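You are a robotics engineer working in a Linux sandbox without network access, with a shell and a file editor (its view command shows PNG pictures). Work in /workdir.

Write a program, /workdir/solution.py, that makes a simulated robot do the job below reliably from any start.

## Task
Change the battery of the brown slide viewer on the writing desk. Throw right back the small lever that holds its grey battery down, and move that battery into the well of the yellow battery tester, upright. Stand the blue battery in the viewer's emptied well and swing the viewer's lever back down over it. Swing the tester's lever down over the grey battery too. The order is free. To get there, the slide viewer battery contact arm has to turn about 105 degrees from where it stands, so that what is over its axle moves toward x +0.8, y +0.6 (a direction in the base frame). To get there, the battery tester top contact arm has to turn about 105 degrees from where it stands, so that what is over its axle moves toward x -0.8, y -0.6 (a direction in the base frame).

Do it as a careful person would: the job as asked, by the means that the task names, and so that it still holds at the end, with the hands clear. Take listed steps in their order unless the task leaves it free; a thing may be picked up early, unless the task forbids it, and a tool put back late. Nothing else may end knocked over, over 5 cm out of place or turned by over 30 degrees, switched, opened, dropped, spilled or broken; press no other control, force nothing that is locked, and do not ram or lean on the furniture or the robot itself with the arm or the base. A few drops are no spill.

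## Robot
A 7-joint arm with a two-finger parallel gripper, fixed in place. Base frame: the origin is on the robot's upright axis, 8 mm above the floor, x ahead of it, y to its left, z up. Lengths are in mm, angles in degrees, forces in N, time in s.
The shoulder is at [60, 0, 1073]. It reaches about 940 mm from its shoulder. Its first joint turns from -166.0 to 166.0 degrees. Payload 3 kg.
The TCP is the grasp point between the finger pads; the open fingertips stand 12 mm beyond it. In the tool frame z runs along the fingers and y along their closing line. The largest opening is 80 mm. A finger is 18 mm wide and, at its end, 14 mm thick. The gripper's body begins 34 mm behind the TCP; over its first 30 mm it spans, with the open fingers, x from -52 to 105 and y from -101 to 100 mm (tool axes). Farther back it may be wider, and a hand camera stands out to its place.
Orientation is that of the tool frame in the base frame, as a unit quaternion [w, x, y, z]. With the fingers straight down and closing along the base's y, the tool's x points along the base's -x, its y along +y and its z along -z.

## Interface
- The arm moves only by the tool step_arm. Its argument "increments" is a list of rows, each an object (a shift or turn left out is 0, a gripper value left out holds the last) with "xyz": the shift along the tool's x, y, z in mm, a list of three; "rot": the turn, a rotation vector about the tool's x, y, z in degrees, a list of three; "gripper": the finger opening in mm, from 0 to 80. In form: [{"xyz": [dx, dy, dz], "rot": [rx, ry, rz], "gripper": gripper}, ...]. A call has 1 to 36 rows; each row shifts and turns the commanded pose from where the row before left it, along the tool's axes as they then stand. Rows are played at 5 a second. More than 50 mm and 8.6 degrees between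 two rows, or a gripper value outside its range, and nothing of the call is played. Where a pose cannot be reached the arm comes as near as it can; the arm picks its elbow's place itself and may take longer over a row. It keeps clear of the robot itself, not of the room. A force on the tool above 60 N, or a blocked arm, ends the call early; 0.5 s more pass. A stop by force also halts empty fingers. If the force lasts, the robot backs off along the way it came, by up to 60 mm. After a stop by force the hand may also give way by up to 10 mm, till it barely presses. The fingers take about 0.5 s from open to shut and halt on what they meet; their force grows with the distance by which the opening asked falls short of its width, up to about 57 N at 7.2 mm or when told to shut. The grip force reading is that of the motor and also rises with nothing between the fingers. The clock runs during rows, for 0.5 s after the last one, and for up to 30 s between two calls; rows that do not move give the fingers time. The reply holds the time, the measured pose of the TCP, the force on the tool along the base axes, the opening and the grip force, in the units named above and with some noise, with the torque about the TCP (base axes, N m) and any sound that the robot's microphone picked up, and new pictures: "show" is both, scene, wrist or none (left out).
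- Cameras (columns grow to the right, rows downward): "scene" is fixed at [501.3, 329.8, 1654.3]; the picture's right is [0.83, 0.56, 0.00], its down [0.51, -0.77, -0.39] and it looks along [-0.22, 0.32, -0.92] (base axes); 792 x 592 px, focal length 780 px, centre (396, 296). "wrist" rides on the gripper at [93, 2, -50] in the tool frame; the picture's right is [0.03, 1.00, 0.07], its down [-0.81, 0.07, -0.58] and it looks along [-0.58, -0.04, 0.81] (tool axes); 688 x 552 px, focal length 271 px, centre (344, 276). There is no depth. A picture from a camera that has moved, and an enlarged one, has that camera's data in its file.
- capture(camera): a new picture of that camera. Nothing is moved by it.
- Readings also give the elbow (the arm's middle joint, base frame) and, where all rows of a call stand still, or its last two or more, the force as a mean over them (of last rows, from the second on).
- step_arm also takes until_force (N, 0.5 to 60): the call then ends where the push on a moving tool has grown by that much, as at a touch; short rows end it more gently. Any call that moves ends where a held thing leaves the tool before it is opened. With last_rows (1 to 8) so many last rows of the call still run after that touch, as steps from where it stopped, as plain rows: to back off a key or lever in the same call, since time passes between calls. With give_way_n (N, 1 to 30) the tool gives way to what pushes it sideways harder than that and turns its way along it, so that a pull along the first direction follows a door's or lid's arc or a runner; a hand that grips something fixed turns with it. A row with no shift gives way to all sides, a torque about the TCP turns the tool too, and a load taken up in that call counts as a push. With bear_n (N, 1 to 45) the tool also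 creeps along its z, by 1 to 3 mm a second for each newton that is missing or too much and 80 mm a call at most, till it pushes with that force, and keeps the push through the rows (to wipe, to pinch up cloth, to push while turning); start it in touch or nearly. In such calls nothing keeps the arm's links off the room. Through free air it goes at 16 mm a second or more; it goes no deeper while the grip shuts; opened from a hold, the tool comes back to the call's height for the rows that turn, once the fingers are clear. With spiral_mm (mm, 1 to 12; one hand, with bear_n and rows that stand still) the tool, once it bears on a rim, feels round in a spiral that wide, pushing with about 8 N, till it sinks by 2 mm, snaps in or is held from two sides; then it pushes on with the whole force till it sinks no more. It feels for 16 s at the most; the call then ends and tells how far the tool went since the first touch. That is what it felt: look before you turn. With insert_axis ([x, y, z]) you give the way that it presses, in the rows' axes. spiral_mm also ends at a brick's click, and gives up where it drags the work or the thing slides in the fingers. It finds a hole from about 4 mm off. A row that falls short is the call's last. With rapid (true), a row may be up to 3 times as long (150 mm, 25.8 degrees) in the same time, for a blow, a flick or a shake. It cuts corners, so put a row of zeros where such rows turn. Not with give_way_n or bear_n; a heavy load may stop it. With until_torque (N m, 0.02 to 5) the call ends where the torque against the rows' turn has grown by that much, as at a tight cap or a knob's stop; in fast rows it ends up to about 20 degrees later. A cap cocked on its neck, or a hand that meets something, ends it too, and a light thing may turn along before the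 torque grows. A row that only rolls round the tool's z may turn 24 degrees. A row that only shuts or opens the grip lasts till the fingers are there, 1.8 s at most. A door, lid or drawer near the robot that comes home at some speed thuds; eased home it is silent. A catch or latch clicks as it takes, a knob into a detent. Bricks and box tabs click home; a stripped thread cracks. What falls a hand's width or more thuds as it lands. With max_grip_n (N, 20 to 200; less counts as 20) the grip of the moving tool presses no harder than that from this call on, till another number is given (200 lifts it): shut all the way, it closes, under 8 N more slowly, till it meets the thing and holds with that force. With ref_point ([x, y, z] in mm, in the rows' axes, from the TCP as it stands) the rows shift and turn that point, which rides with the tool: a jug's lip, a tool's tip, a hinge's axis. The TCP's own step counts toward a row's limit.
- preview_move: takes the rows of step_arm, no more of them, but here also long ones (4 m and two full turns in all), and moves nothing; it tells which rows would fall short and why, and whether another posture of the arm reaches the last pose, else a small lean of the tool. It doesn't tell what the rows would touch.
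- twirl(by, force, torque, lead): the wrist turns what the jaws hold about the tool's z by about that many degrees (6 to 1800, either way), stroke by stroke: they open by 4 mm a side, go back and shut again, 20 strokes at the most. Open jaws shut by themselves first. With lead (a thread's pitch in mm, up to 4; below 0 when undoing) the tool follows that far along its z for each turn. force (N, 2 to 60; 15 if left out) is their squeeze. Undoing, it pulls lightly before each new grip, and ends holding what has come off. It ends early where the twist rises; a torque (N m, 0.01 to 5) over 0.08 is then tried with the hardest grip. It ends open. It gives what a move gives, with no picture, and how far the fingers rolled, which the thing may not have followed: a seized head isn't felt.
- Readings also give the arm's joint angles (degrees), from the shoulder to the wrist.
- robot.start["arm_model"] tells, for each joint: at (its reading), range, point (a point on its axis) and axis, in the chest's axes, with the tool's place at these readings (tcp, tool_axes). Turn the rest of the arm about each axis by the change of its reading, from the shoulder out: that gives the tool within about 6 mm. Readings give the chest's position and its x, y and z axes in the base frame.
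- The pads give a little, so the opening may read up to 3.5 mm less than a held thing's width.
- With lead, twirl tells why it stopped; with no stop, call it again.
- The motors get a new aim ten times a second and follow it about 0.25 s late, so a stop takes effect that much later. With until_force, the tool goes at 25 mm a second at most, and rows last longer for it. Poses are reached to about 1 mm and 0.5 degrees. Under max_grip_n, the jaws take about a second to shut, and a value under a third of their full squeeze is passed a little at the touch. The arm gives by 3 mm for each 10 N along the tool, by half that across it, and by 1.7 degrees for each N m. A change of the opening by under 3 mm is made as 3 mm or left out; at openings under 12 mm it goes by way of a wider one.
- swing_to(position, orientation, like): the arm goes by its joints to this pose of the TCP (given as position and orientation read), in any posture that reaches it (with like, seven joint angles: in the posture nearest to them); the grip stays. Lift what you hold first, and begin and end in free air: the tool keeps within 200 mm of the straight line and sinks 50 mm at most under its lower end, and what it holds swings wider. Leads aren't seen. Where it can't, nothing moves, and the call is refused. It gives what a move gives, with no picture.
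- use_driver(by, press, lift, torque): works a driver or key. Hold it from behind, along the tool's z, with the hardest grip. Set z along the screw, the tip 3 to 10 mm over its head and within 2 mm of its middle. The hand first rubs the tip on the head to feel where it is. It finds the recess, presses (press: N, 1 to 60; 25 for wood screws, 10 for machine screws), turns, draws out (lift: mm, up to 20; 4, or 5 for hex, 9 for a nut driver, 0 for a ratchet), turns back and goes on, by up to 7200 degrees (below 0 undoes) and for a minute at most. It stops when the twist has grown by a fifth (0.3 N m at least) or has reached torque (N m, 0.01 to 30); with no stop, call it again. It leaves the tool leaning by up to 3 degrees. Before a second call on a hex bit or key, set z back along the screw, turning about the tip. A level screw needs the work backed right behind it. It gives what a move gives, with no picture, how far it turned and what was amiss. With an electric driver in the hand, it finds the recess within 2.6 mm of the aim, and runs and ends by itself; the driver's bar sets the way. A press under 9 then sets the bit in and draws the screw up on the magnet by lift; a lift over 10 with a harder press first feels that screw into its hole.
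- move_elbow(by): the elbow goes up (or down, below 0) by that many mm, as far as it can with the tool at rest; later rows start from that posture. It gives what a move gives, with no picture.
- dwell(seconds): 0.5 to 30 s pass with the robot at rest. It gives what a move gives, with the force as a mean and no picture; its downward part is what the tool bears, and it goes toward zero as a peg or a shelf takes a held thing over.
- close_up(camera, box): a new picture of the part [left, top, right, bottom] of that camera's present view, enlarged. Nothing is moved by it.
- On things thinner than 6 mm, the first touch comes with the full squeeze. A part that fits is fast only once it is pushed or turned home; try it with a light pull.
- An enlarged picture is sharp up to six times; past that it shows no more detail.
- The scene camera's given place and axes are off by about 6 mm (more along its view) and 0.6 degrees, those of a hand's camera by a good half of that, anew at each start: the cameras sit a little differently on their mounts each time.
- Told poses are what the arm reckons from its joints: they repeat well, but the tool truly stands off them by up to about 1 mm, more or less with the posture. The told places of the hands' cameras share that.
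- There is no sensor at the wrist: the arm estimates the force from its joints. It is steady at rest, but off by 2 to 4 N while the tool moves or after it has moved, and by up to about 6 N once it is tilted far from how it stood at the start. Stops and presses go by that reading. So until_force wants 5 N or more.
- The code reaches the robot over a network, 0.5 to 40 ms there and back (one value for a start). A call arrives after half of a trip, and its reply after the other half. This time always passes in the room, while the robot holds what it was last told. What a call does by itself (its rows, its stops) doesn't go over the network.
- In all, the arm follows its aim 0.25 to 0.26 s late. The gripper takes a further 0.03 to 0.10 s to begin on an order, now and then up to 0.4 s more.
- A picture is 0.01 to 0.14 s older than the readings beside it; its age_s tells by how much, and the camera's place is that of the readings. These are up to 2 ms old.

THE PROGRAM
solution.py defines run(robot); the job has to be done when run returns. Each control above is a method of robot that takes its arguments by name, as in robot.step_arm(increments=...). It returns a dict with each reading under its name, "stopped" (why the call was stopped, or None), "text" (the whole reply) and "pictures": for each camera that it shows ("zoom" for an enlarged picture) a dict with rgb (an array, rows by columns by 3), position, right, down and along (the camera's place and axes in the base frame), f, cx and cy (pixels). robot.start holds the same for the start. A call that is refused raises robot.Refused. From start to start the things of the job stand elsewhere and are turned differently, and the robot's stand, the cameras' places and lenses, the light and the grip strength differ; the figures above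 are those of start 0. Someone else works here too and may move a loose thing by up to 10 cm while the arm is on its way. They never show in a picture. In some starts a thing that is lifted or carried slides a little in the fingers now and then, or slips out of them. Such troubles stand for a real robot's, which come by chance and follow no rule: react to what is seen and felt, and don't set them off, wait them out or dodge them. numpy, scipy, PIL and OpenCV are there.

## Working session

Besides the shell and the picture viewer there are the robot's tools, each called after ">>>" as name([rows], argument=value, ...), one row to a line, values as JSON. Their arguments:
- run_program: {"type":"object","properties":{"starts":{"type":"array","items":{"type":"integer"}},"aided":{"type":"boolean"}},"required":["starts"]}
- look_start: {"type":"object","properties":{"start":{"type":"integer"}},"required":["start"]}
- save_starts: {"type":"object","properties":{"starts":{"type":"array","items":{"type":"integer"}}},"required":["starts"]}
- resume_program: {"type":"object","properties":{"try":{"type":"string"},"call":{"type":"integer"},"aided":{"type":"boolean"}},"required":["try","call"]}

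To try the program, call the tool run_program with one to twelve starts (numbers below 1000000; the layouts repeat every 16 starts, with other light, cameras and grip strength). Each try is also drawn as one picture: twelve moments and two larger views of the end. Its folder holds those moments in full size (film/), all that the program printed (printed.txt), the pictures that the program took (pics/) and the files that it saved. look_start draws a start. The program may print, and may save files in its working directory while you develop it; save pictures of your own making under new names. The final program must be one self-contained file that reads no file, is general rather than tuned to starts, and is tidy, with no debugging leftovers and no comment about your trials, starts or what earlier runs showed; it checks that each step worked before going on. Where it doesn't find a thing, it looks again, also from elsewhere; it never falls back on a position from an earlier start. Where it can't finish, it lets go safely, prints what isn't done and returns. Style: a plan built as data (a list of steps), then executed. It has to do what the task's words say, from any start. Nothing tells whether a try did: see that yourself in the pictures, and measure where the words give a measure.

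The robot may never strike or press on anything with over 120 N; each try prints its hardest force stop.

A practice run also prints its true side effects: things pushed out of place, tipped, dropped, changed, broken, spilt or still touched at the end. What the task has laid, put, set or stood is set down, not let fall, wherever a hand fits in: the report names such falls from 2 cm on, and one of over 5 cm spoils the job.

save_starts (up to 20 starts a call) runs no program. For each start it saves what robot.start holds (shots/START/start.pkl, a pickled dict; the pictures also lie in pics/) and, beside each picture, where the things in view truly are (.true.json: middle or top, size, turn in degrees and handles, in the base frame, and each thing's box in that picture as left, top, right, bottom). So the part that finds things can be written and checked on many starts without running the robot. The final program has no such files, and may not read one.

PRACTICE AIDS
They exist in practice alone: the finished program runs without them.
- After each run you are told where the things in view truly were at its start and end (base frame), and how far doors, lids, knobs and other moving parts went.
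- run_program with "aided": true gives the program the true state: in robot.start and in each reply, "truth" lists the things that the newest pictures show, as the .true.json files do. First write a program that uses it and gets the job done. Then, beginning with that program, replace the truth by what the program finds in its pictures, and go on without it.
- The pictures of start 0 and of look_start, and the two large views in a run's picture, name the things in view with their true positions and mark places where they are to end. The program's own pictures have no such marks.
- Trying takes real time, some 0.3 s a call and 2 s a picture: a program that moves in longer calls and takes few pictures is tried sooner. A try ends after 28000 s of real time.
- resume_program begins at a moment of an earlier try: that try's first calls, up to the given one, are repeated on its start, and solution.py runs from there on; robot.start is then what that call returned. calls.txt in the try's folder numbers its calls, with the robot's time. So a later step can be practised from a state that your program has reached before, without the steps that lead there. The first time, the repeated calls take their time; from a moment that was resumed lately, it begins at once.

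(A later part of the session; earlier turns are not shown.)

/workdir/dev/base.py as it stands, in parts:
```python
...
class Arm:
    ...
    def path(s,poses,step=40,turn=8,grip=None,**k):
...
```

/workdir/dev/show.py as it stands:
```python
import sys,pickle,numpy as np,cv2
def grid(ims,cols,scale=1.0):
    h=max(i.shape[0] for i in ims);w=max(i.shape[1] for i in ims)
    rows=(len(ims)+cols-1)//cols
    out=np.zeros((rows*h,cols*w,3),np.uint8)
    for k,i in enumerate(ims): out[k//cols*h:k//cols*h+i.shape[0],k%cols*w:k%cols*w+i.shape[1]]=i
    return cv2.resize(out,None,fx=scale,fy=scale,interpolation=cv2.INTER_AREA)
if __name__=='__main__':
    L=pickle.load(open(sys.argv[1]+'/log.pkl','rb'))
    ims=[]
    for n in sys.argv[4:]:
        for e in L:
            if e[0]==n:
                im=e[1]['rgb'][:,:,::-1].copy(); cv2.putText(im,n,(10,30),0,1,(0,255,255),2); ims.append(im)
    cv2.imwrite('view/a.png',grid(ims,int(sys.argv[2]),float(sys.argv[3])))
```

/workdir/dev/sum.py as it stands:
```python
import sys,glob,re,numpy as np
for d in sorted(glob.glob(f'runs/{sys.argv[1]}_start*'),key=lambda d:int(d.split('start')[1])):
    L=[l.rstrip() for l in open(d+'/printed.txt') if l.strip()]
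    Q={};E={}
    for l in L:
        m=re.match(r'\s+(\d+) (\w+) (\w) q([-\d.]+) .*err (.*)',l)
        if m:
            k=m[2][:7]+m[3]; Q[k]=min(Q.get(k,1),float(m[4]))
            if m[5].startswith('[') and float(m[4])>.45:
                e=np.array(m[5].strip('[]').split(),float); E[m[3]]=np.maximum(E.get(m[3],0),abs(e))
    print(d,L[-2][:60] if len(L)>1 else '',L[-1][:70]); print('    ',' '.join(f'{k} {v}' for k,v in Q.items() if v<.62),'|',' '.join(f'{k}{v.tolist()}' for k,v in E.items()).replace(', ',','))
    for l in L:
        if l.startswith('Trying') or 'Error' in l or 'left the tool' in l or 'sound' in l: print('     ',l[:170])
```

```bash
cd /workdir && rm -rf runs/017_start23/printed.txt.bak; python dev/sum.py 017 2>&1 | cut -c1-150 | uniq -c | grep -v "^ *1      [a-z|]" | head -60; for s in 20; do sed -n '/FAULT/,$p' runs/017_start$s/printed.txt | grep -v '^ *$' | grep -E " B |Trying|grip" | cut -c1-130 | head -12; done
```

```text
      1 runs/017_start16 Done. calls 306 pics 82 real 664 cpu 62 t 334.2
      1       Trying FAULT drop
      1       Trying to move the grey battery into the tester: the grey battery has left the fingers
      1 runs/017_start19 Done. calls 493 pics 143 real 1280 cpu 280 t 735.2
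      1       Trying FAULT drop
      1       Trying to move the grey battery into the tester: the grey battery has left the fingers
      1       Trying to move the grey battery into the tester: the grey battery is nowhere to be seen
      1 runs/017_start20 Not done: move the grey battery into the tester; stand the b calls 727 pics 235 real 3009 cpu 1015 t 1738.9
      1       Trying FAULT drop
      1       Trying to move the grey battery into the tester: the grey battery has left the fingers
      1       Trying to move the grey battery into the tester: the hand can't get at the grey battery
      4       Trying to move the grey battery into the tester: the grey battery is nowhere to be seen
      1 runs/017_start21 Done. calls 371 pics 103 real 817 cpu 110 t 446.7
      1       Trying FAULT drop
      1       Trying to stand the blue battery in the viewer: the blue battery has left the fingers
      1 runs/017_start22 Done. calls 404 pics 111 real 863 cpu 113 t 481.0
      1       Trying FAULT drop
      1       Trying to move the grey battery into the tester: the grey battery has left the fingers
      1       Trying to move the grey battery into the tester: the grey battery needs another grip
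      1 runs/017_start23        ~~~^^^^^^^^^^^^^^^^^^^^^^^^^^^^^^^^^^^^^^^^^^^^^^^^^^ KeyError: '[372, 432, 1681]'
      1       | 
      1       KeyError: '[372, 432, 1681]'
      1 runs/017_start24 Done. calls 359 pics 97 real 735 cpu 78 t 395.4
      1       Trying FAULT drop
      1       Trying to stand the blue battery in the viewer: the blue battery has left the fingers
      1 runs/017_start25 Not done: stand the blue battery in the viewer; swing the vi calls 307 pics 91 real 694 cpu 100 t 379.9
      1       Trying FAULT drop
      1       Trying to stand the blue battery in the viewer: the blue battery has left the fingers
      5       Trying to stand the blue battery in the viewer: there is no place to put the blue battery down
      1 runs/017_start26 Not done: stand the blue battery in the viewer; swing the vi calls 353 pics 103 real 747 cpu 87 t 425.7
      1       Trying FAULT drop
      1       Trying to stand the blue battery in the viewer: the blue battery has left the fingers
      1       Trying to stand the blue battery in the viewer: the blue battery needs another grip
      4       Trying to stand the blue battery in the viewer: the blue battery can't be made out in the fingers
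      1 runs/017_start28 Done. calls 342 pics 93 real 748 cpu 63 t 365.2
      1       Trying FAULT move
      1       Trying to stand the blue battery in the viewer: the blue battery is not where it was
      1           call 183 t 198.4 [263.8, 678.5, 952.2] F [-0.4, 0.9, -0.8] w 0.0 48.5 q4 102.7 stopped in row 8: the held thing left the tool; th ['heard: t
      1       Trying to stand the blue battery in the viewer: the arm stopped: stopped in row 8: the held thing left the tool; the commanded pose is now the m
      1 runs/017_start29 Done. calls 300 pics 81 real 677 cpu 62 t 320.6
      1       Trying FAULT move
      1       Trying to move the grey battery into the tester: the battery tester is not where it was
      1 runs/017_start30 Done. calls 288 pics 77 real 587 cpu 54 t 305.0
      1       Trying FAULT move
      1       Trying to throw the viewer's lever back: the slide viewer is not where it was
Trying FAULT drop
Trying to move the grey battery into the tester: the grey battery has left the fingers
  27 find_battery B q0.24 [496.9 509.  732.8] tilt 0.0 moved 5.7 err [   9.3 -131.2  -45.7   17. ]
  28 confirm B q0.29 [495.  503.4 732.5] tilt 0.0 moved 1.3 err [ -47.8 -126.6  -46.    17. ]
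  29 confirm B q0.29 [495.  503.4 735.9] tilt 0.0 moved 3.7 err [ -47.7 -126.6  -42.6   17. ]
  30 confirm B q0.29 [333.6 552.4 702.4] tilt 90.0 moved 4.3 err [  23.  -127.   -28.6    0. ]
  31 confirm B q0.29 [333.6 552.4 702.4] tilt 90.0 moved 4.3 err [  23.  -127.   -28.6    0. ]
  32 confirm B q0.06 [439.8 643.9 759.1] tilt 90.0 moved 1.0 err [-36.5 -32.6 -42.9  17. ]
  33 confirm B q0.06 [440.  643.3 755.9] tilt 90.0 moved 1.5 err [-37.1 -31.3 -46.1  17. ]
  34 confirm B q0.17 [364.6 542.3 823. ] tilt 90.0 moved 0.8 err [-87.2  41.8  21.   17. ]
  35 confirm B q0.17 [372.3 543.9 827.8] tilt 90.0 moved 3.5 err [-86.6  37.5  25.8  17. ]
  36 confirm B q0.34 [421.3 626.9 786.1] tilt 0.0 moved 5.2 err [ 1.8  8.8  7.6 17. ]
```

```bash
cd /workdir && for s in 25 26; do sed -n '/FAULT/,$p' runs/017_start$s/printed.txt | grep -v '^ *$' | grep -E " B q0.[5-9]|Trying|grip|hold|chart|call" | cut -c1-135 | head -17; echo; done; grep -B6 -A6 "left the tool" runs/017_start28/printed.txt | cut -c1-250 | grep -v " V q"; python - <<'EOF'
import cv2,glob,sys
sys.path.insert(0,'/workdir/dev')
from show import grid
print(sorted(glob.glob('/workdir/runs/017_start26/film/*'))[-4:])
EOF
```

```text
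Trying FAULT drop
    call 168 t 222.6 [272.1, 658.0, 1099.7] F [0.1, 0.2, 1.6] w 0.0 26.5 q4 64.7  ['heard: thud']
  0 hold H q0.00 [] [438.5 589.7 965.6] tilt 0.3 change [0. 0. 0.] err [ 25.5 154.4 104.8   0. ]
Trying to stand the blue battery in the viewer: the blue battery has left the fingers
    call 178 t 232.7 [437.8, 589.1, 1015.6] F [0.0, 1.1, 0.9] w 32.0 0.2 q4 106.1  []
  42 confirm B q0.70 [269.8 654.9 838. ] tilt 90.0 moved 2.2 err [-1.1 -0.6  1.  90. ]
  43 confirm B q0.70 [269.8 654.7 838.3] tilt 90.0 moved 0.6 err [-1.3 -0.7  1.3 90. ]
  chart clutter 1643 bare 0
  grip yaw -212 pitch -46 open 66 hold [ -7.  -27.1   6.7] room 1.5 crowded seat -100.0 None
  44 track B q0.70 [269.2 655.2 838. ] tilt 90.0 moved 0.6 err [-0.9 -1.2  1.  90. ]
  45 track B q0.71 [269.8 654.7 838.2] tilt 90.0 moved 0.7 err [-0.2 -1.4  1.2 90. ]
  46 track B q0.79 [270.1 654.6 837.8] tilt 90.0 moved 0.5 err [ 0.1 -1.3  0.8 90. ]
    call 231 t 296.1 [255.4, 631.7, 848.2] F [0.7, 0.2, 1.3] w 53.5 36.0 q4 81.0  []
  0 hold H q0.82 [82.] [270.1 653.7 862.6] tilt 90.1 change [ 0.2  0.3 -0.4] err [ 0.4  0.4  0.5 90. ]
  chart clutter 2234 bare 0
Trying to stand the blue battery in the viewer: there is no place to put the blue battery down
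  chart clutter 7159 bare 0

Trying FAULT drop
    call 155 t 184.6 [452.8, 664.6, 992.8] F [-1.6, -0.4, 1.3] w 0.0 27.1 q4 88.0  ['heard: thud, thud']
  0 hold H q0.00 [] [453.6 666.1 871.2] tilt 0.2 change [0. 0. 0.] err [ 27.9 157.7 100.6   0. ]
Trying to stand the blue battery in the viewer: the blue battery has left the fingers
    call 164 t 191.8 [452.5, 665.0, 915.6] F [-0.4, -1.3, 2.1] w 31.9 0.1 q4 89.6  []
  44 confirm B q0.64 [287.4 669.4 748.8] tilt 90.0 moved 0.1 err [ 0.7  0.9 -0.2 90. ]
  45 confirm B q0.65 [287.4 669.3 748.9] tilt 90.0 moved 0.1 err [ 0.7  0.9 -0.1 90. ]
  chart clutter 1125 bare 14
  grip yaw -34 pitch 20 open 31 hold [-19.8   0.   17.5] room 1.0  seat -100.0 None
  46 track B q0.71 [287.1 668.6 748.8] tilt 90.0 moved 0.8 err [-0.8 -0.4 -0.2 90. ]
  47 track B q0.71 [287.3 668.6 748.8] tilt 90.0 moved 0.2 err [-0.8 -0.3 -0.2 90. ]
  48 track B q0.71 [287.5 668.1 748.8] tilt 90.0 moved 0.6 err [-0.3 -0.6 -0.2 90. ]
    call 211 t 248.1 [269.8, 686.7, 759.4] F [0.0, 0.0, 1.8] w 12.2 38.6 q4 72.5  []
  0 hold H q0.75 [75.] [290.8 672.  773.8] tilt 90.1 change [-0.1 -0.1 -0.4] err [-0.3 -0.6 -0.3 90. ]
  chart clutter 1706 bare 27
  0 hold H q0.79 [79.] [199.1 810.5 775.6] tilt 90.5 change [ 0.  -0.  -0.2] err [ 0.3  0.2 -0.6 90. ]
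  0 hold H q0.79 [79.] [198.8 810.4 749.7] tilt 90.3 change [0.1 0.2 0.2] err [-0.7  0.3 -0.4 90. ]

  grip yaw 37 pitch 22 open 32 hold [15.2 -0.  37.7] room 18.8  seat -1.0 0
  37 track B q0.76 [263.1 679.3 715.6] tilt 0.0 moved 0.5 err [-0.3 -0.6  0.4  0. ]
  38 track B q0.73 [263.5 679.  715.4] tilt 0.0 moved 0.6 err [-0.1 -1.1  0.2  0. ]
  39 track B q0.77 [263.7 679.5 715.3] tilt 0.0 moved 0.6 err [ 0.3 -0.8  0.1  0. ]
    call 179 t 193.5 [264.7, 679.0, 756.4] F [-0.5, -1.6, 2.2] w 12.9 64.0 q4 97.2  []
  0 hold H q0.70 [70.] [263.3 678.8 740. ] tilt 0.0 change [-0.1 -0.1 -0.1] err [ 0.1 -0.4 -0.2  1. ]
    call 183 t 198.4 [263.8, 678.5, 952.2] F [-0.4, 0.9, -0.8] w 0.0 48.5 q4 102.7 stopped in row 8: the held thing left the tool; th ['heard: thud']
Trying to stand the blue battery in the viewer: the arm stopped: stopped in row 8: the held thing left the tool; the commanded pose is now the measured one
    call 185 t 200.3 [263.9, 678.5, 951.9] F [-0.6, 0.9, -0.7] w 32.0 0.1 q4 102.7  []
  42 confirm B q0.25 [262.1 678.4 736.5] tilt 0.0 moved 3.7 err [-0.5 -0.3 21.3  0. ]
  43 confirm B q0.26 [262.3 679.  750.1] tilt 0.0 moved 0.5 err [ 0.1 -0.2 34.9  0. ]
  44 confirm B q0.79 [262.2 678.9 715.3] tilt 0.0 moved 0.3 err [-0.  -0.2  0.1  0. ]
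['/workdir/runs/017_start26/film/08_239s.png', '/workdir/runs/017_start26/film/09_301s.png', '/workdir/runs/017_start26/film/10_358s.png', '/workdir/runs/017_start26/film/11_426s.png']
```

```bash
cd /workdir && ls && wc -l src/*.py && cat src/a_head.py src/b_models.py src/c_vision.py
```

```text
cache
chart141.png
dev
mont.py
pics
runs
shots
solution.py
src
src_010
src_013
src_016
src_017
start0
t.txt
v.txt
view
  149 src/a_head.py
  142 src/b_models.py
  207 src/c_vision.py
  141 src/d_robot.py
  124 src/e_things.py
  265 src/f_place.py
   53 src/g_levers.py
  180 src/h_batteries.py
  106 src/i_plan.py
 1367 total
"""Change the slide viewer's battery and put the old one into the battery tester.

Things are measured by fitting the outlines of simple shape models to pictures
of the hand camera. Both devices are light and their levers stiff, so a lever is
gripped by its sides and the hand turns with it, a short stroke at a time.
Lengths are in mm and angles in degrees.
"""
import contextlib
import functools
import itertools
from collections import namedtuple

import cv2
import numpy as np
from scipy.ndimage import distance_transform_edt, gaussian_filter1d
from scipy.spatial.transform import Rotation

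X, Y, Z = np.eye(3)
STAR = np.array([X, Y, Z, -X, -Y, -Z])

SHUT, BACK = 2.0, 110.0     # a lever's angle on a battery, and thrown right back
LEVER_PLAY = 3.5            # how near to those it has to be seen
TOUCH, GUARD = 6, 12        # N: at setting down, and at meeting something unexpected
ATTEMPTS = 6                # at each step of the plan


class Failure(Exception):
    """A step did not work."""


# ---------------------------------------------------------------- geometry

def norm(v):
    return np.linalg.norm(v, axis=-1)


def unit(v):
    v = np.asarray(v, float)
    return v / np.maximum(norm(v), 1e-9)[..., None]


def turn(rotvec):
    return Rotation.from_rotvec(rotvec, degrees=True).as_matrix()


def rotvec_of(matrix):
    return Rotation.from_matrix(matrix).as_rotvec(degrees=True)


def turn_onto(start, end):
    return Rotation.align_vectors([unit(end)], [unit(start)])[0].as_matrix()


def heading(yaw):
    return np.array([np.cos(np.radians(yaw)), np.sin(np.radians(yaw)), 0.0])


def yaw_of(v):
    return float(np.degrees(np.arctan2(v[1], v[0])))


def wrap(angle):
    return (angle + 180) % 360 - 180


def at_height(point, z):
    return np.array([point[0], point[1], z])


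def tool_axes(yaw, pitch):
    """Fingers down, then swung by pitch toward yaw, the way the camera looks."""
    return turn(Z * yaw) @ turn(Y * (180 - pitch))


class Pose(namedtuple("Pose", "p R")):
    """A position and the axes there."""

    def raised(self, by):
        return Pose(self.p + by * Z, self.R)

    def inverse(self):
        return Pose(-self.p @ self.R, self.R.T)

    def carry(self, other):
        """The other pose, given in this one's frame."""
        return Pose(self.p + self.R @ other.p, self.R @ other.R)

    def offset(self, other):
        """The distance and the angle to the other pose."""
        return np.array([norm(other.p - self.p), norm(rotvec_of(self.R.T @ other.R))])


class Block:
    """A box with rounded edges, and the colour cue that sets it off."""

    def __init__(self, lo, hi, radius=0.0, cue=None, spacing=5.0):
        self.lo, self.hi = np.add(lo, radius), np.subtract(hi, radius)
        self.radius, self.cue = radius, cue
        self.edges = []
        for i, a, b in itertools.product(range(3), (-1, 1), (-1, 1)):
            first, second = a * np.eye(3)[i - 1], b * np.eye(3)[i - 2]
            half = (self.hi - self.lo) / 2
            count = int(round(2 * half[i] / spacing))
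            for n in range(count):
                along = np.eye(3)[i] * 0.9 * ((2 * n + 1) / count - 1)
                self.edges.append((self.lo + half * (1 + first + second + along), first, second))
        corners = list(itertools.product(*zip(self.lo, self.hi)))
        self.points = np.array([e[0] for e in self.edges] + corners)


class Solid:
    """A block as it stands in the room."""

    def __init__(self, block, origin, axes, scale=1.0):
        self.block, self.origin, self.axes, self.scale = block, origin, axes, scale
        self.radius = block.radius * scale

    def local(self, points):
        return (points - self.origin) @ self.axes / self.scale

    def points(self):
        return self.origin + self.scale * self.block.points @ self.axes.T

    def distance(self, points):
        q = self.local(points)
        out = np.maximum(self.block.lo - q, q - self.block.hi)
        return (norm(np.maximum(out, 0)) + np.minimum(out.max(-1), 0)) * self.scale - self.radius

    def hides(self, eye, points):
        start = self.local(eye)
        way = self.local(points) - start + 1e-9
        margin = 0.7 * self.block.radius
        ends = np.array([(self.block.lo - margin - start) / way,
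                         (self.block.hi + margin - start) / way])
        enter, leave = ends.min(0).max(-1), ends.max(0).min(-1)
        return (enter > 0) & (enter < leave) & (enter < 1 - 1.5 / norm(way))


def gap(some, others):
    """The least distance between two groups of solids."""
    least = np.inf
    for group, rest in ((some, others), (others, some)):
        points = np.vstack([s.points for s in group])
        radii = np.concatenate([np.full(len(s.block.points), s.radius) for s in group])
        least = min(least, *((s.distance(points) - radii).min() for s in rest))
    return least


# ------------------------------------------------------------ shape models

# How a part differs from what lies around it, in the cues (red, yellow, light).
RED, YELLOW, PALE, LIGHT, DARK, ANY = X, Y, -Y, Z, -Z, np.zeros(3)

Mark = namedtuple("Mark", "link point along faces radius cue")


class Model:
    """Marks on the edges of a shape, on rigid links that a state vector places."""

    DOUBT = 0.2     # by how much a less likely state has to fit better

    def __init__(self, blocks=(), marks=()):
        self.blocks = list(blocks)
        marks = list(marks) + [
            Mark(link, point, np.cross(second, first), (first, second), block.radius, block.cue)
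            for link, block in self.blocks if block.cue is not None
            for point, first, second in block.edges]
        self.links, self.points, self.along, self.faces, self.radii, self.cues = (
            np.array(column) for column in zip(*marks))

    def frames(self, state):
        """The links' origins and axes, and the scale."""
        raise NotImplementedError

    def place(self, state):
        origins, axes, scale = self.frames(state)
        axes = np.array(axes)[self.links]
        points = np.array(origins)[self.links] + scale * np.einsum("nij,nj->ni", axes, self.points)
        return (points, np.einsum("nij,nj->ni", axes, self.along),
                np.einsum("nij,nfj->nfi", axes, self.faces), scale * self.radii)

    def solids(self, state):
        origins, axes, scale = self.frames(state)
        return [Solid(block, origins[link], axes[link], scale) for link, block in self.blocks]


class DeviceModel(Model):
    """A device with a well and a lever. State: x, y, z, yaw, scale, lever angle.

    The origin is the middle of the well's floor, and x points to the lever's axle.
    """

    DOUBT = 0.08

    def __init__(self, body, lever, axle, floor):
        super().__init__([(0, b) for b in body] + [(1, b) for b in lever])
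        self.axle, self.floor = np.array(axle), floor

    def frames(self, state):
        axes = turn(Z * state[3])
        axle = state[:3] + state[4] * axes @ self.axle
        return (state[:3], axle), (axes, axes @ turn(Y * state[5])), state[4]

    def on_lever(self, state, radius):
        (_, axle), (_, axes), scale = self.frames(state)
        return axle - scale * radius * axes[:, 0]


class BatteryModel(Model):
    """An AA cell. State: the middle of its foot, the direction to its plus end, scale."""

    RADIUS, BAND, SHOULDER, LENGTH = 7.05, 37.6, 48.6, 50.3

    def __init__(self, cue):
        marks = []
        for yaw, z in itertools.product(range(0, 360, 90), np.linspace(3, 45, 15)):
            marks.append(Mark(0, z * Z, -Z, (heading(yaw), heading(yaw + 90)), self.RADIUS,
                              cue if z < self.BAND else ANY))
        for out in map(heading, range(0, 360, 15)):
            rim, along = (self.RADIUS - 0.8) * out, np.cross(Z, out)
            marks += [Mark(0, rim + 0.8 * Z, -along, (out, -Z), 0.8, ANY),
                      Mark(0, rim + (self.SHOULDER - 0.8) * Z, along, (out, Z), 0.8, ANY),
                      Mark(0, self.RADIUS * out + self.BAND * Z, -along, (out, ANY), 0.0, LIGHT)]
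        super().__init__([(0, Block((-7, -7, 0), (7, 7, self.LENGTH), 6.5))], marks)

    def frames(self, state):
        axis = unit(state[3:6])
        side = unit(np.cross(axis, (0.5, -0.7, -0.5)))
        return (state[:3],), (np.column_stack([side, np.cross(axis, side), axis]),), state[6]


class FingerModel(Model):
    """The fingers as the hand camera shows them. State: shift, turn about the camera."""

    def __init__(self, edges, tool, eye, opening):
        self.tool, self.eye = tool, eye
        marks = []
        for (start, end, outward, cue), side in itertools.product(edges, (1, -1)):
            mirror = np.array([1, side, 1])
            start, end = (mirror * (np.array(p) + Y * opening / 2) for p in (start, end))
            sight = start - (eye - tool.p) @ tool.R
            along = unit(end - start)
            along *= np.sign(np.cross(along, sight) @ (mirror * outward))
            marks += [Mark(0, start + t * (end - start), along, (-sight, sight), 0.0, cue)
                      for t in np.linspace(0.15, 0.85, 7)]
        super().__init__(marks=marks)

    def frames(self, state):
        skew = turn(state[3:])
        origin = self.eye + state[:3] + skew @ (self.tool.p - self.eye)
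        return (origin,), (skew @ self.tool.R,), 1.0


FINGER = (Block((-9.5, 0, -5), (9.5, 14.5, 12), 0.5), Block((-10.5, 7, -36), (10.5, 28, -5), 0.5))
PALM = Block((-21, -101, -70), (21, 101, -34), 1, spacing=10)
WRIST = (Block((-53, -16, -75), (-20, 16, -44), 1),
         Block((-32, -104, -105), (32, 104, -60), 8, spacing=25),
         Block((-55, -55, -250), (55, 55, -100), 25, spacing=25),
         Block((20, -16, -90), (85, 16, -60), 2, spacing=12))
CAMERA_CASE = Block((-16, -16, -32), (16, 16, 1), 1)

# Edges of one finger's dark pad: start, end, outward direction and cue.
PAD_EDGES = (((8.7, 9.7, -5.6), (8.7, 9.7, 8.5), Y, DARK),
             ((8.7, 1.0, 10.2), (8.7, 9.7, 10.2), Z, ANY),
             ((8.7, 9.7, 10.2), (8.7, 13.4, 10.2), Z, LIGHT),
             ((8.7, 8.25, -5.6), (-8.7, 8.25, -5.6), Y, DARK),
             ((-8.7, 0.0, -5.3), (-8.7, 8.25, -5.3), -X, ANY))
WHITE_SHANKS = np.array([(8, side * (55 + n), -15 - 3 * n) for side in (1, -1) for n in range(4)])

LEVER = (Block((-45.5, -7.8, -3.1), (3.0, 7.8, 3.1), 2.1, RED),
         Block((-26.8, -7.1, -3.8), (-12.6, 7.1, -3.1), 0.0, YELLOW, 4))     # contact plate
POST = Block((16.6, -5.8, 0.0), (23.2, 5.8, 50.6), 0.7, DARK, 6)

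VIEWER = DeviceModel(
    (POST,
     Block((-12.5, -12.5, 0.0), (12.5, 12.5, 17.7), 0.7, ANY, 4),            # well
     Block((-91.8, 20.2, 34.6), (-71.8, 60.0, 39.3), 1.2, LIGHT, 8),         # button
     Block((-124.0, -24.8, -74.8), (-21.5, 104.8, 35.0), 13.0, ANY, 20),     # housing
     Block((-24.0, -25.0, -74.8), (19.0, 105.0, 0.0), 6.0, None, 20),        # ledge
     Block((-8.0, 28.0, 0.0), (10.0, 92.0, 24.0), 1.0, None, 15)),           # slide slot
    LEVER, axle=(20.1, 0.0, 53.6), floor=74.8)

TESTER = DeviceModel(
    (POST,
     Block((-13.1, -13.1, 0.0), (13.1, 13.1, 17.7), 0.7, DARK, 4),           # well
     Block((-74.7, -15.9, 0.0), (-56.6, 15.9, 3.9), 1.0, PALE, 10),          # button
     Block((-44.9, -27.6, 0.3), (-24.5, 27.6, 0.3), 0.0, PALE, 7),           # display
     Block((-85.0, -39.1, -27.9), (19.0, 39.1, 0.0), 8.3, YELLOW, 12)),      # housing
    LEVER, axle=(20.1, 0.0, 53.6), floor=27.9)

# ------------------------------------------------------------------ vision

class View:
    """A picture with its camera, its colour cues and the solids that block it."""

    def __init__(self, picture, eye, axes, white=1.0):
        self.rgb, self.eye, self.axes, self.blockers = picture["rgb"], eye, axes, []
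        self.f = picture["f"]
        self.centre = np.array([picture["cx"], picture["cy"]]) - 0.5
        self.size = np.array(self.rgb.shape[1::-1])
        r, g, b = np.moveaxis((self.rgb / white).astype(np.float32), 2, 0)
        self.cues = np.dstack([(r - g) / (r + g + 20), (g - b) / (g + b + 20),
                               1.5 * np.sqrt((r + g + b) / 765)])

    def project(self, points):
        q = (points - self.eye) @ self.axes
        return self.centre + self.f * q[..., :2] / np.maximum(q[..., 2:], 1.0)

    def rays(self, pixels):
        q = (np.asarray(pixels) - self.centre) / self.f
        return unit(q @ self.axes[:, :2].T + self.axes[:, 2])

    def on_level(self, pixels, z):
        rays = self.rays(pixels)
        return self.eye + rays * (z - self.eye[2]) / np.minimum(rays[..., 2:], -0.05)

    def inside(self, pixels):
        return ((pixels > 1) & (pixels < self.size - 2)).all(-1)

    def shows(self, points):
        hidden = [solid.hides(self.eye, points) for solid in self.blockers]
        return self.inside(self.project(points)) & ~np.any(hidden, 0)

    def pixel_size(self, points):
        """The length that a pixel covers near these points."""
        return max(float(np.median((points - self.eye) @ self.axes[:, 2])), 20.0) / self.f

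    def cues_at(self, points):
        pixels = self.project(points)
        return sample(self.cues, pixels) * self.inside(pixels)[..., None]


def sample(image, pixels):
    flat = pixels.reshape(len(pixels), -1, 2).astype(np.float32)
    values = cv2.remap(image, flat, None, cv2.INTER_LINEAR, borderMode=cv2.BORDER_REPLICATE)
    return values.reshape(pixels.shape[:-1] + image.shape[2:])


Outline = namedtuple("Outline", "index side points along outward")
Match = namedtuple("Match", "view index side rays pixel expected")


def outline(model, state, view, blockers=()):
    """The points of the model's outline that this view should show."""
    points, along, faces, radius = model.place(state)
    sight = points - view.eye
    facing = (faces * sight[:, None]).sum(2) < 0
    side = np.where(facing[:, 0], 1.0, -1.0)
    outward = unit(np.cross(along, sight)) * side[:, None]
    points = points + outward * radius[:, None]
    index = np.flatnonzero((facing[:, 0] != facing[:, 1]) & view.inside(view.project(points)))
    for solid in model.solids(state) + view.blockers + list(blockers):
        index = index[~solid.hides(view.eye, points[index] + 0.2 * outward[index])]
    return Outline(index, side[index], points[index], along[index], outward[index])


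def match(model, state, view, window, blockers=()):
    """For each point of the outline, the best edge within the window across it."""
    line = outline(model, state, view, blockers)
    if len(line.index) == 0:
        return Match(view, line.index, line.side, np.zeros((0, 3)), 1.0, line.index)
    pixel = view.pixel_size(line.points)
    window = max(window, 2 * pixel)
    step = max(pixel / 2, window / 25)
    across = np.arange(-window - 8 * step, window + 8.5 * step, step)
    strip = (line.points[:, None, None] + across[:, None, None] * line.outward[:, None, None]
             + np.linspace(-0.8, 0.8, 5)[:, None] * line.along[:, None, None])
    profile = sample(view.cues, view.project(strip)).mean(2)
    drop = -6.25 * gaussian_filter1d(profile, 2.5, axis=1, order=1)
    cue = model.cues[line.index]
    strength = np.where(cue.any(1)[:, None], (drop * cue[:, None]).sum(2), norm(drop))
    before, here, after = strength[:, :-2], strength[:, 1:-1], strength[:, 2:]
    offsets = across[1:-1]
    peaks = (here > before) & (here >= after) & (here > 0.04) & (abs(offsets) <= window)
    best = np.argmax(peaks * np.sqrt(abs(here)) * np.exp(-0.7 * (offsets / window) ** 2), 1)
    pick = np.arange(len(best)), best
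    bend = np.minimum(before[pick] - 2 * here[pick] + after[pick], -1e-9)
    offset = offsets[best] + step * (before[pick] - after[pick]) / (2 * bend)
    found = peaks[pick]
    rays = unit(line.points + offset[:, None] * line.outward - view.eye)
    return Match(view, line.index[found], line.side[found], rays[found], pixel, line.index)


def misfit(model, state, matches):
    """How far each matched edge lies outside the model's outline."""
    points, along, _, radius = model.place(state)
    errors = []
    for m in matches:
        sight = points[m.index] - m.view.eye
        outward = unit(np.cross(along[m.index], sight)) * m.side[:, None]
        errors.append((outward * m.rays).sum(1) * norm(sight) - radius[m.index])
    return np.concatenate(errors)


Fit = namedtuple("Fit", "state quality")


def fit(model, guess, spread, views, windows, blockers=(), seed=0):
    """Refine a guess whose spread is given for each entry, or as rows of likely changes.

    The fit's quality is the share of the outline that was found.
    """
    guess, spread = np.array(guess, float), np.array(spread, float)
    basis = np.diag(spread)[spread > 0] if spread.ndim == 1 else spread
    shift = np.random.default_rng(seed).normal(size=len(basis)) * bool(seed)
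    for window in windows:
        matches = [match(model, guess + shift @ basis, v, window, blockers) for v in views]
        noise = np.concatenate([np.full(len(m.index), 0.12 + 0.4 * m.pixel) for m in matches])
        if len(noise) < 8:
            return Fit(guess, 0.0)
        for tolerance in (window / 2, window / 4, window / 8, window / 8):
            state = guess + shift @ basis
            error = misfit(model, state, matches)
            slope = np.array([misfit(model, state + 0.01 * b, matches) - error for b in basis]) * 100
            weight = (2 * noise) ** -2 / (1 + (error / np.maximum(noise, tolerance)) ** 2) ** 2
            shift -= np.linalg.solve((slope * weight) @ slope.T + np.eye(len(basis)),
                                     (slope * weight) @ error + shift)
    state = guess + shift @ basis
    agreement = np.exp(-0.5 * (misfit(model, state, matches) / (1.5 * noise)) ** 2).sum()
    return Fit(state, agreement / max(sum(len(m.expected) for m in matches), 20))


def best_fit(fits):
    return max(fits, key=lambda f: f.quality, default=Fit(None, 0.0))


def refit(model, guess, spreads, views, blockers):
    """Fit from several starting points; a wider spread counts only if it is clearly better."""
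    best = Fit(guess, -1.0)
    for spread in spreads:
        tries = (fit(model, guess, spread, views, windows, blockers, seed)
                 for seed in range(5) for windows in ((2, 1, 0.6), (7, 4, 2, 1, 0.6)))
        found = best_fit(tries)
        if found.quality > best.quality + model.DOUBT:
            best = found
        if best.quality > 0.75:
            break
    return best


def is_red(cues):
    return cues[..., 0] > 0.33


def is_blue(cues):
    return (cues[..., 0] < 0) & (cues[..., 1] < -0.07)


def is_grey(cues):
    return (norm(cues[..., :2]) < 0.12) & (cues[..., 2] > 0.5)


def spots(views, test, heights):
    """The middles of the narrow places at these heights whose colour passes the test."""
    first, second = views
    masks = [cv2.morphologyEx(test(cv2.medianBlur(view.cues, 3)).astype(np.uint8), cv2.MORPH_TOPHAT,
                              np.ones([int(view.f / 9) | 1] * 2)) for view in views]
    pixels = np.argwhere(masks[0])[:, ::-1]
    if len(pixels) == 0:
        return []
    rays = first.rays(pixels[::1 + len(pixels) // 4000])
    points = first.eye + rays[:, None] * np.arange(120, 720, 4)[:, None]
    pixels = second.project(points)
    points = points[(sample(masks[1], pixels) > 0) & second.inside(pixels)]
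    points = points[(heights[0] < points[:, 2]) & (points[:, 2] < heights[1]) & first.shows(points)]
    middles = []
    while len(points):
        middle = points[0]
        for _ in range(5):
            near = norm(points - middle) < 32
            middle = points[near].mean(0)
        if near.sum() >= 10:
            middles.append(middle)
        points = points[~near]
    return middles


def relief(views, middle, half=220, cell=1.5, levels=64):
    """The surface around this point of the desk, from two views side by side.

    Returns a grid of points, and which of them could be measured.
    """
    first, second = views
    base = second.eye - first.eye
    along, across = unit(at_height(base, 0)), unit(np.cross(Z, base))
    wide = half + levels * cell
    grid = (middle + np.arange(-wide, wide, cell)[:, None] * along
            + np.arange(-half, half, cell)[:, None, None] * across)
    matcher = cv2.StereoSGBM_create(-levels, 2 * levels, 5, P1=400, P2=2400, disp12MaxDiff=1,
                                    uniquenessRatio=10, speckleWindowSize=40, speckleRange=2,
                                    mode=cv2.STEREO_SGBM_MODE_HH)
    shift = matcher.compute(*(sample(view.rgb, view.project(grid)) for view in views)) / 16 * cell
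    points = grid + (first.eye - grid) * (shift / np.maximum(shift + norm(base), 1))[..., None]
    seen = first.shows(grid) & second.shows(grid)
    return points, (shift > -levels * cell) & (distance_transform_edt(seen) > 5)
```

```bash
cd /workdir && cat src/d_robot.py src/e_things.py
```

```text
# ------------------------------------------------------------------- robot

class Arm:
    """Moves the tool through poses of the base frame."""

    REACH = 702     # of the wrist from the shoulder, with the elbow still bent

    def __init__(self, robot):
        self.robot = robot
        joints = robot.start["arm_model"]
        self.shoulder = np.add(robot.start["chest position"], joints["point"][0])
        self.middle_twist = -np.mean(joints["range"][-1])
        self.read(robot.start)
        self.aim = self.home = self.pose

    def read(self, reply):
        axes = Rotation.from_quat(np.roll(reply["orientation"], -1)).as_matrix()
        self.pose = Pose(np.array(reply["position"]), axes)
        self.opening, self.joints = reply["grip_width"], reply["joint angles"]
        return reply.get("stopped")

    def bearing(self, point):
        return yaw_of(point - self.shoulder)

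    def twist(self, pose):
        """How far the last joint stands from the middle of its range."""
        return wrap(yaw_of(pose.R[:, 1]) - 90 - self.bearing(pose.p) - self.middle_twist)

    def reaches(self, pose):
        wrist = (pose.p - self.shoulder) @ pose.R - 207 * Z
        stretch = np.hypot(norm(wrist[:2]) - 88, wrist[2])
        return 260 < stretch < self.REACH and abs(self.twist(pose)) < 162

    def follow(self, poses, step=40, opening=None, **options):
        """Go through the poses by step a row. Returns why the arm stopped early, or None."""
        rows, at, stopped = [], self.aim, None
        for pose in poses:
            count = int(max(1, *np.ceil(at.offset(pose) / (step, 8))))
            shift, swing = (pose.p - at.p) / count, rotvec_of(at.R.T @ pose.R) / count
            for _ in range(count):
                rows.append({"xyz": (shift @ at.R).tolist(), "rot": swing.tolist()})
                at = Pose(at.p + shift, at.R @ turn(swing))
        if opening is not None:
            rows[0]["gripper"] = opening
        while rows and not stopped:
            stopped = self.read(self.robot.step_arm(increments=rows[:36], **options))
            rows = rows[36:]
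        trust = 1.0 if stopped or (at.offset(self.pose) > (2.5, 1.1)).any() else 0.3
        self.aim = Pose(at.p + trust * (self.pose.p - at.p),
                        at.R @ turn(trust * rotvec_of(at.R.T @ self.pose.R)))
        return stopped

    def go(self, *poses, within=25.0, **options):
        """Go through the poses and make sure of arriving."""
        for path in (poses, poses[-1:], poses[-1:]):
            stopped = self.follow(path, **options)
            if stopped:
                raise Failure(f"the arm stopped: {stopped}")
            if self.pose.offset(poses[-1]).max() < within:
                return
        if self.pose.offset(poses[-1]).max() > within + 1.5:
            raise Failure("the arm falls short of its aim")

    def grip(self, opening):
        if self.read(self.robot.step_arm(increments=[{"gripper": opening}], max_grip_n=60)):
            self.aim = self.pose

    def lift_elbow(self):
        """Bring the elbow back up if it has wandered off sideways."""
        if abs(self.joints[2]) > 40:
            self.read(self.robot.move_elbow(by=200))
            self.aim = self.pose

    def rest(self):
        self.read(self.robot.dwell(seconds=0.5))


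def finger_solids(pose, opening):
    return [Solid(block, pose.p + pose.R[:, 1] * side * opening / 2, pose.R * (1, side, 1))
            for block in FINGER for side in (1, -1)]


def place_of(picture):
    return Pose(np.array(picture["position"]),
                np.column_stack([picture["right"], picture["down"], picture["along"]]))


class Camera:
    """The hand camera. Its told place and its colours are corrected by how it shows the fingers."""

    def __init__(self, robot, arm):
        self.robot, self.arm = robot, arm
        picture = robot.capture(camera="wrist")["pictures"]["wrist"]
        self.correction, self.white = Pose(np.zeros(3), np.eye(3)), np.ones(3)
        self.mount = arm.pose.inverse().carry(place_of(picture))
        self.field = View(picture, *self.mount)

    def look(self, points=None, border=15):
        """A picture: all that the camera sees, or the part with these points enlarged."""
        self.arm.rest()
        tool, size = self.arm.pose, self.field.size
        share = 1.0
        if points is not None:
            pixels = np.clip(self.field.project((points - tool.p) @ tool.R), 0, size)
            lo, hi = pixels.min(0) - border, pixels.max(0) + border
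            share = max(*(hi - lo) / size, 0.18)
        if share < 0.9:
            corner = np.clip((lo + hi - share * size) / 2, 0, (1 - share) * size)
            box = [int(v) for v in (*corner, *(corner + share * size))]
            reply = self.robot.close_up(camera="wrist", box=box)
        else:
            reply = self.robot.capture(camera="wrist")
        picture, = reply["pictures"].values()
        return View(picture, *place_of(picture).carry(self.correction), self.white)

    def fit_fingers(self, opening, spread, windows, nudges):
        self.arm.grip(opening)
        tool = self.arm.pose
        border = 60 + 4 * max(nudges)
        views = [self.look(tool.p[None] + side * (opening / 2 + 8) * tool.R[:, 1], border)
                 for side in (1, -1)]
        tool, told = self.arm.pose, Pose(views[1].eye, views[1].axes)
        model = FingerModel(PAD_EDGES, tool, told.p, self.arm.opening)
        found = best_fit(fit(model, np.r_[told.R @ nudge, 0, 0, 0], spread, views, windows)
                         for nudge in itertools.product(nudges, nudges, np.multiply(nudges, 1.8)))
        if found.quality < 0.55:
            raise Failure("the fingers can't be made out in the picture")
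        (origin,), (axes,), _ = model.frames(found.state)
        self.mount = Pose(origin, axes).inverse().carry(told)
        self.correction = self.correction.carry(told.inverse().carry(tool.carry(self.mount)))
        self.field.eye, self.field.axes = self.mount

    def calibrate(self):
        self.fit_fingers(34, (5, 5, 5, 0, 0, 0), (4, 2, 1), (0, -3, 3, -6, 6, -9, 9))
        self.fit_fingers(80, (3, 3, 3, 0.35, 0.35, 0.35), (2, 1, 0.5), (0, -1, 1))
        colours = sample(self.look().rgb, self.field.project(WHITE_SHANKS)) + 1.0
        white = np.where(colours.max(1) < 245, 1, 0.01) @ colours
        self.white = white / white.mean()


# ------------------------------------------------------------------ things

class Thing:
    """Something on the desk, and the state of its model as last seen."""

    def __init__(self, name, model, colour):
        self.name, self.model, self.colour = name, model, colour
        self.state = None

    def solids(self):
        return [] if self.state is None else self.model.solids(self.state)

    def points(self):
        return self.model.place(self.state)[0]

    def at_rest(self, state):
        """The nearest state in which the thing can stay by itself."""
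        return state


class Device(Thing):
    """The viewer or the tester."""

    SIZE, HEIGHTS = 80, (-250, 250)
    ROUGH = (8, 8, 8, 10, 0.06, 6)
    STEREO = ((3, 3, 3, 3, 0.02, 4),)
    SINGLE = ((2, 2, 0.5, 1.5, 0, 3), (5, 5, 1, 4, 0, 15))

    def __init__(self, name, model, angle):
        super().__init__(name, model, is_red)
        self.first_angle = angle

    well = property(lambda self: self.state[:3])
    yaw = property(lambda self: self.state[3])
    scale = property(lambda self: self.state[4])
    angle = property(lambda self: self.first_angle if self.state is None else self.state[5])
    middle = property(lambda self: self.well + 30 * Z)

    def guesses(self, spot, scale):
        """States that put the lever's middle at this spot."""
        for yaw in range(0, 360, 8):
            state = np.array([0, 0, 0, yaw, scale, self.angle], float)
            state[:3] = spot - self.model.on_lever(state, 21)
            yield state

    def likeness(self, state, view):
        """How well the colours in the view suit the model's parts."""
        return 4 * (view.cues_at(self.model.place(state)[0]) * self.model.cues).sum(1).mean()

    def looks_right(self, state, views):
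        tip = self.model.on_lever(state, 37)[None]
        return 0.8 < state[4] < 1.2 and any(view.cues_at(tip)[0, 0] > 0.2 for view in views)

    def lever_grip(self, angle, pitch):
        """The pose that holds the lever by its sides, near its end."""
        axes = tool_axes(self.yaw, pitch)
        return Pose(self.model.on_lever(np.r_[self.state[:5], angle], 36) - 3 * axes[:, 2], axes)


class Battery(Thing):
    SIZE, HEIGHTS = 25, (-15, 140)
    ROUGH = (6, 6, 6, 0.15, 0.15, 0.15, 0)
    STEREO = ((3, 3, 2, 0, 0, 0, 0), (4, 4, 4, 0.15, 0.15, 0.15, 0))
    SINGLE = ((2, 2, 0.5, 0, 0, 0, 0), (3, 3, 1, 0.1, 0.1, 0.1, 0))

    def __init__(self, name, cue, colour, seat=None):
        super().__init__(name, BatteryModel(cue), colour)
        self.seat = seat

    foot = property(lambda self: self.state[:3])
    up = property(lambda self: unit(self.state[3:6]))
    scale = property(lambda self: self.state[6])
    top = property(lambda self: self.foot + self.up * self.scale * BatteryModel.LENGTH)
    middle = property(lambda self: (self.foot + self.top) / 2)

    def guesses(self, spot, scale):
        """States, standing or lying, that put the sleeve's middle at this spot."""
        for up in (Z, *map(heading, range(0, 360, 12))):
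            yield np.r_[spot - 20 * scale * up, up, scale]

    def likeness(self, state, view):
        """Whether the sleeve has its colour, stands out by it, and ends in a lighter band."""
        up = unit(state[3:6])
        side = unit(np.cross(up, state[:3] - view.eye))
        axes = state[6] * np.array([up, side, np.cross(up, side)])
        sleeve, band, beside = (
            view.cues_at(state[:3] + np.array(list(itertools.product(*patch))) @ axes)
            for patch in ((range(4, 34, 3), range(-4, 5), [6]), (range(39, 48), range(-4, 5), [6]),
                          (range(3, 46, 6), (-13, 13), [0])))
        coloured = min(2 * self.colour(sleeve).mean(), 1)   # the rest may be lettering
        lighter = np.quantile(band[:, 2], 0.6) - np.quantile(sleeve[:, 2], 0.35)
        return coloured - self.colour(beside).mean() / 4 + 3 * np.clip(lighter, -0.15, 0.15)

    def looks_right(self, state, views):
        return any(self.likeness(state, view) > 1.1 for view in views)

    def at_rest(self, state):
        leaning = unit(state[3:6])
        up = Z if leaning[2] > 0.8 else unit(at_height(leaning, 0))
        return np.r_[state[:3] + (leaning - up) * state[6] * BatteryModel.LENGTH / 2, up, state[6]]

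    def carried(self, pose, state):
        """A state given in this pose's frame."""
        return np.r_[pose.p + pose.R @ state[:3], pose.R @ state[3:6], state[6]]

    def pinched(self, tool):
        """Its state in the tool's frame once the pads have closed on its sides or on its ends."""
        hold = self.carried(tool.inverse(), self.state)
        up = hold[3:6] * (Y if abs(hold[4]) > 0.9 else X + Z)
        hold = self.carried(Pose(np.zeros(3), turn_onto(hold[3:6], up)), hold)
        hold[1] = -hold[4] * norm(self.middle - self.foot)
        return hold

    def play(self, pivot, looseness):
        """The likely changes of its state in a grip at this point."""
        shifts = np.diag([0.5 * looseness, 0.5 * looseness, 3, 0, 0, 0, 0])[:3]
        swings = [np.r_[np.cross(axis, self.foot - pivot), np.cross(axis, self.up), 0]
                  for axis in (X, Y, Z)]
        return np.vstack([shifts, 0.01 * looseness * np.array(swings)])

    def stands_in(self, device):
        off = self.foot - device.well + 15 * (self.up - Z)      # at the well's mouth
        return norm(off[:2]) < 6.5 and abs(off[2]) < 5 and self.up[2] > np.cos(np.radians(10))
```

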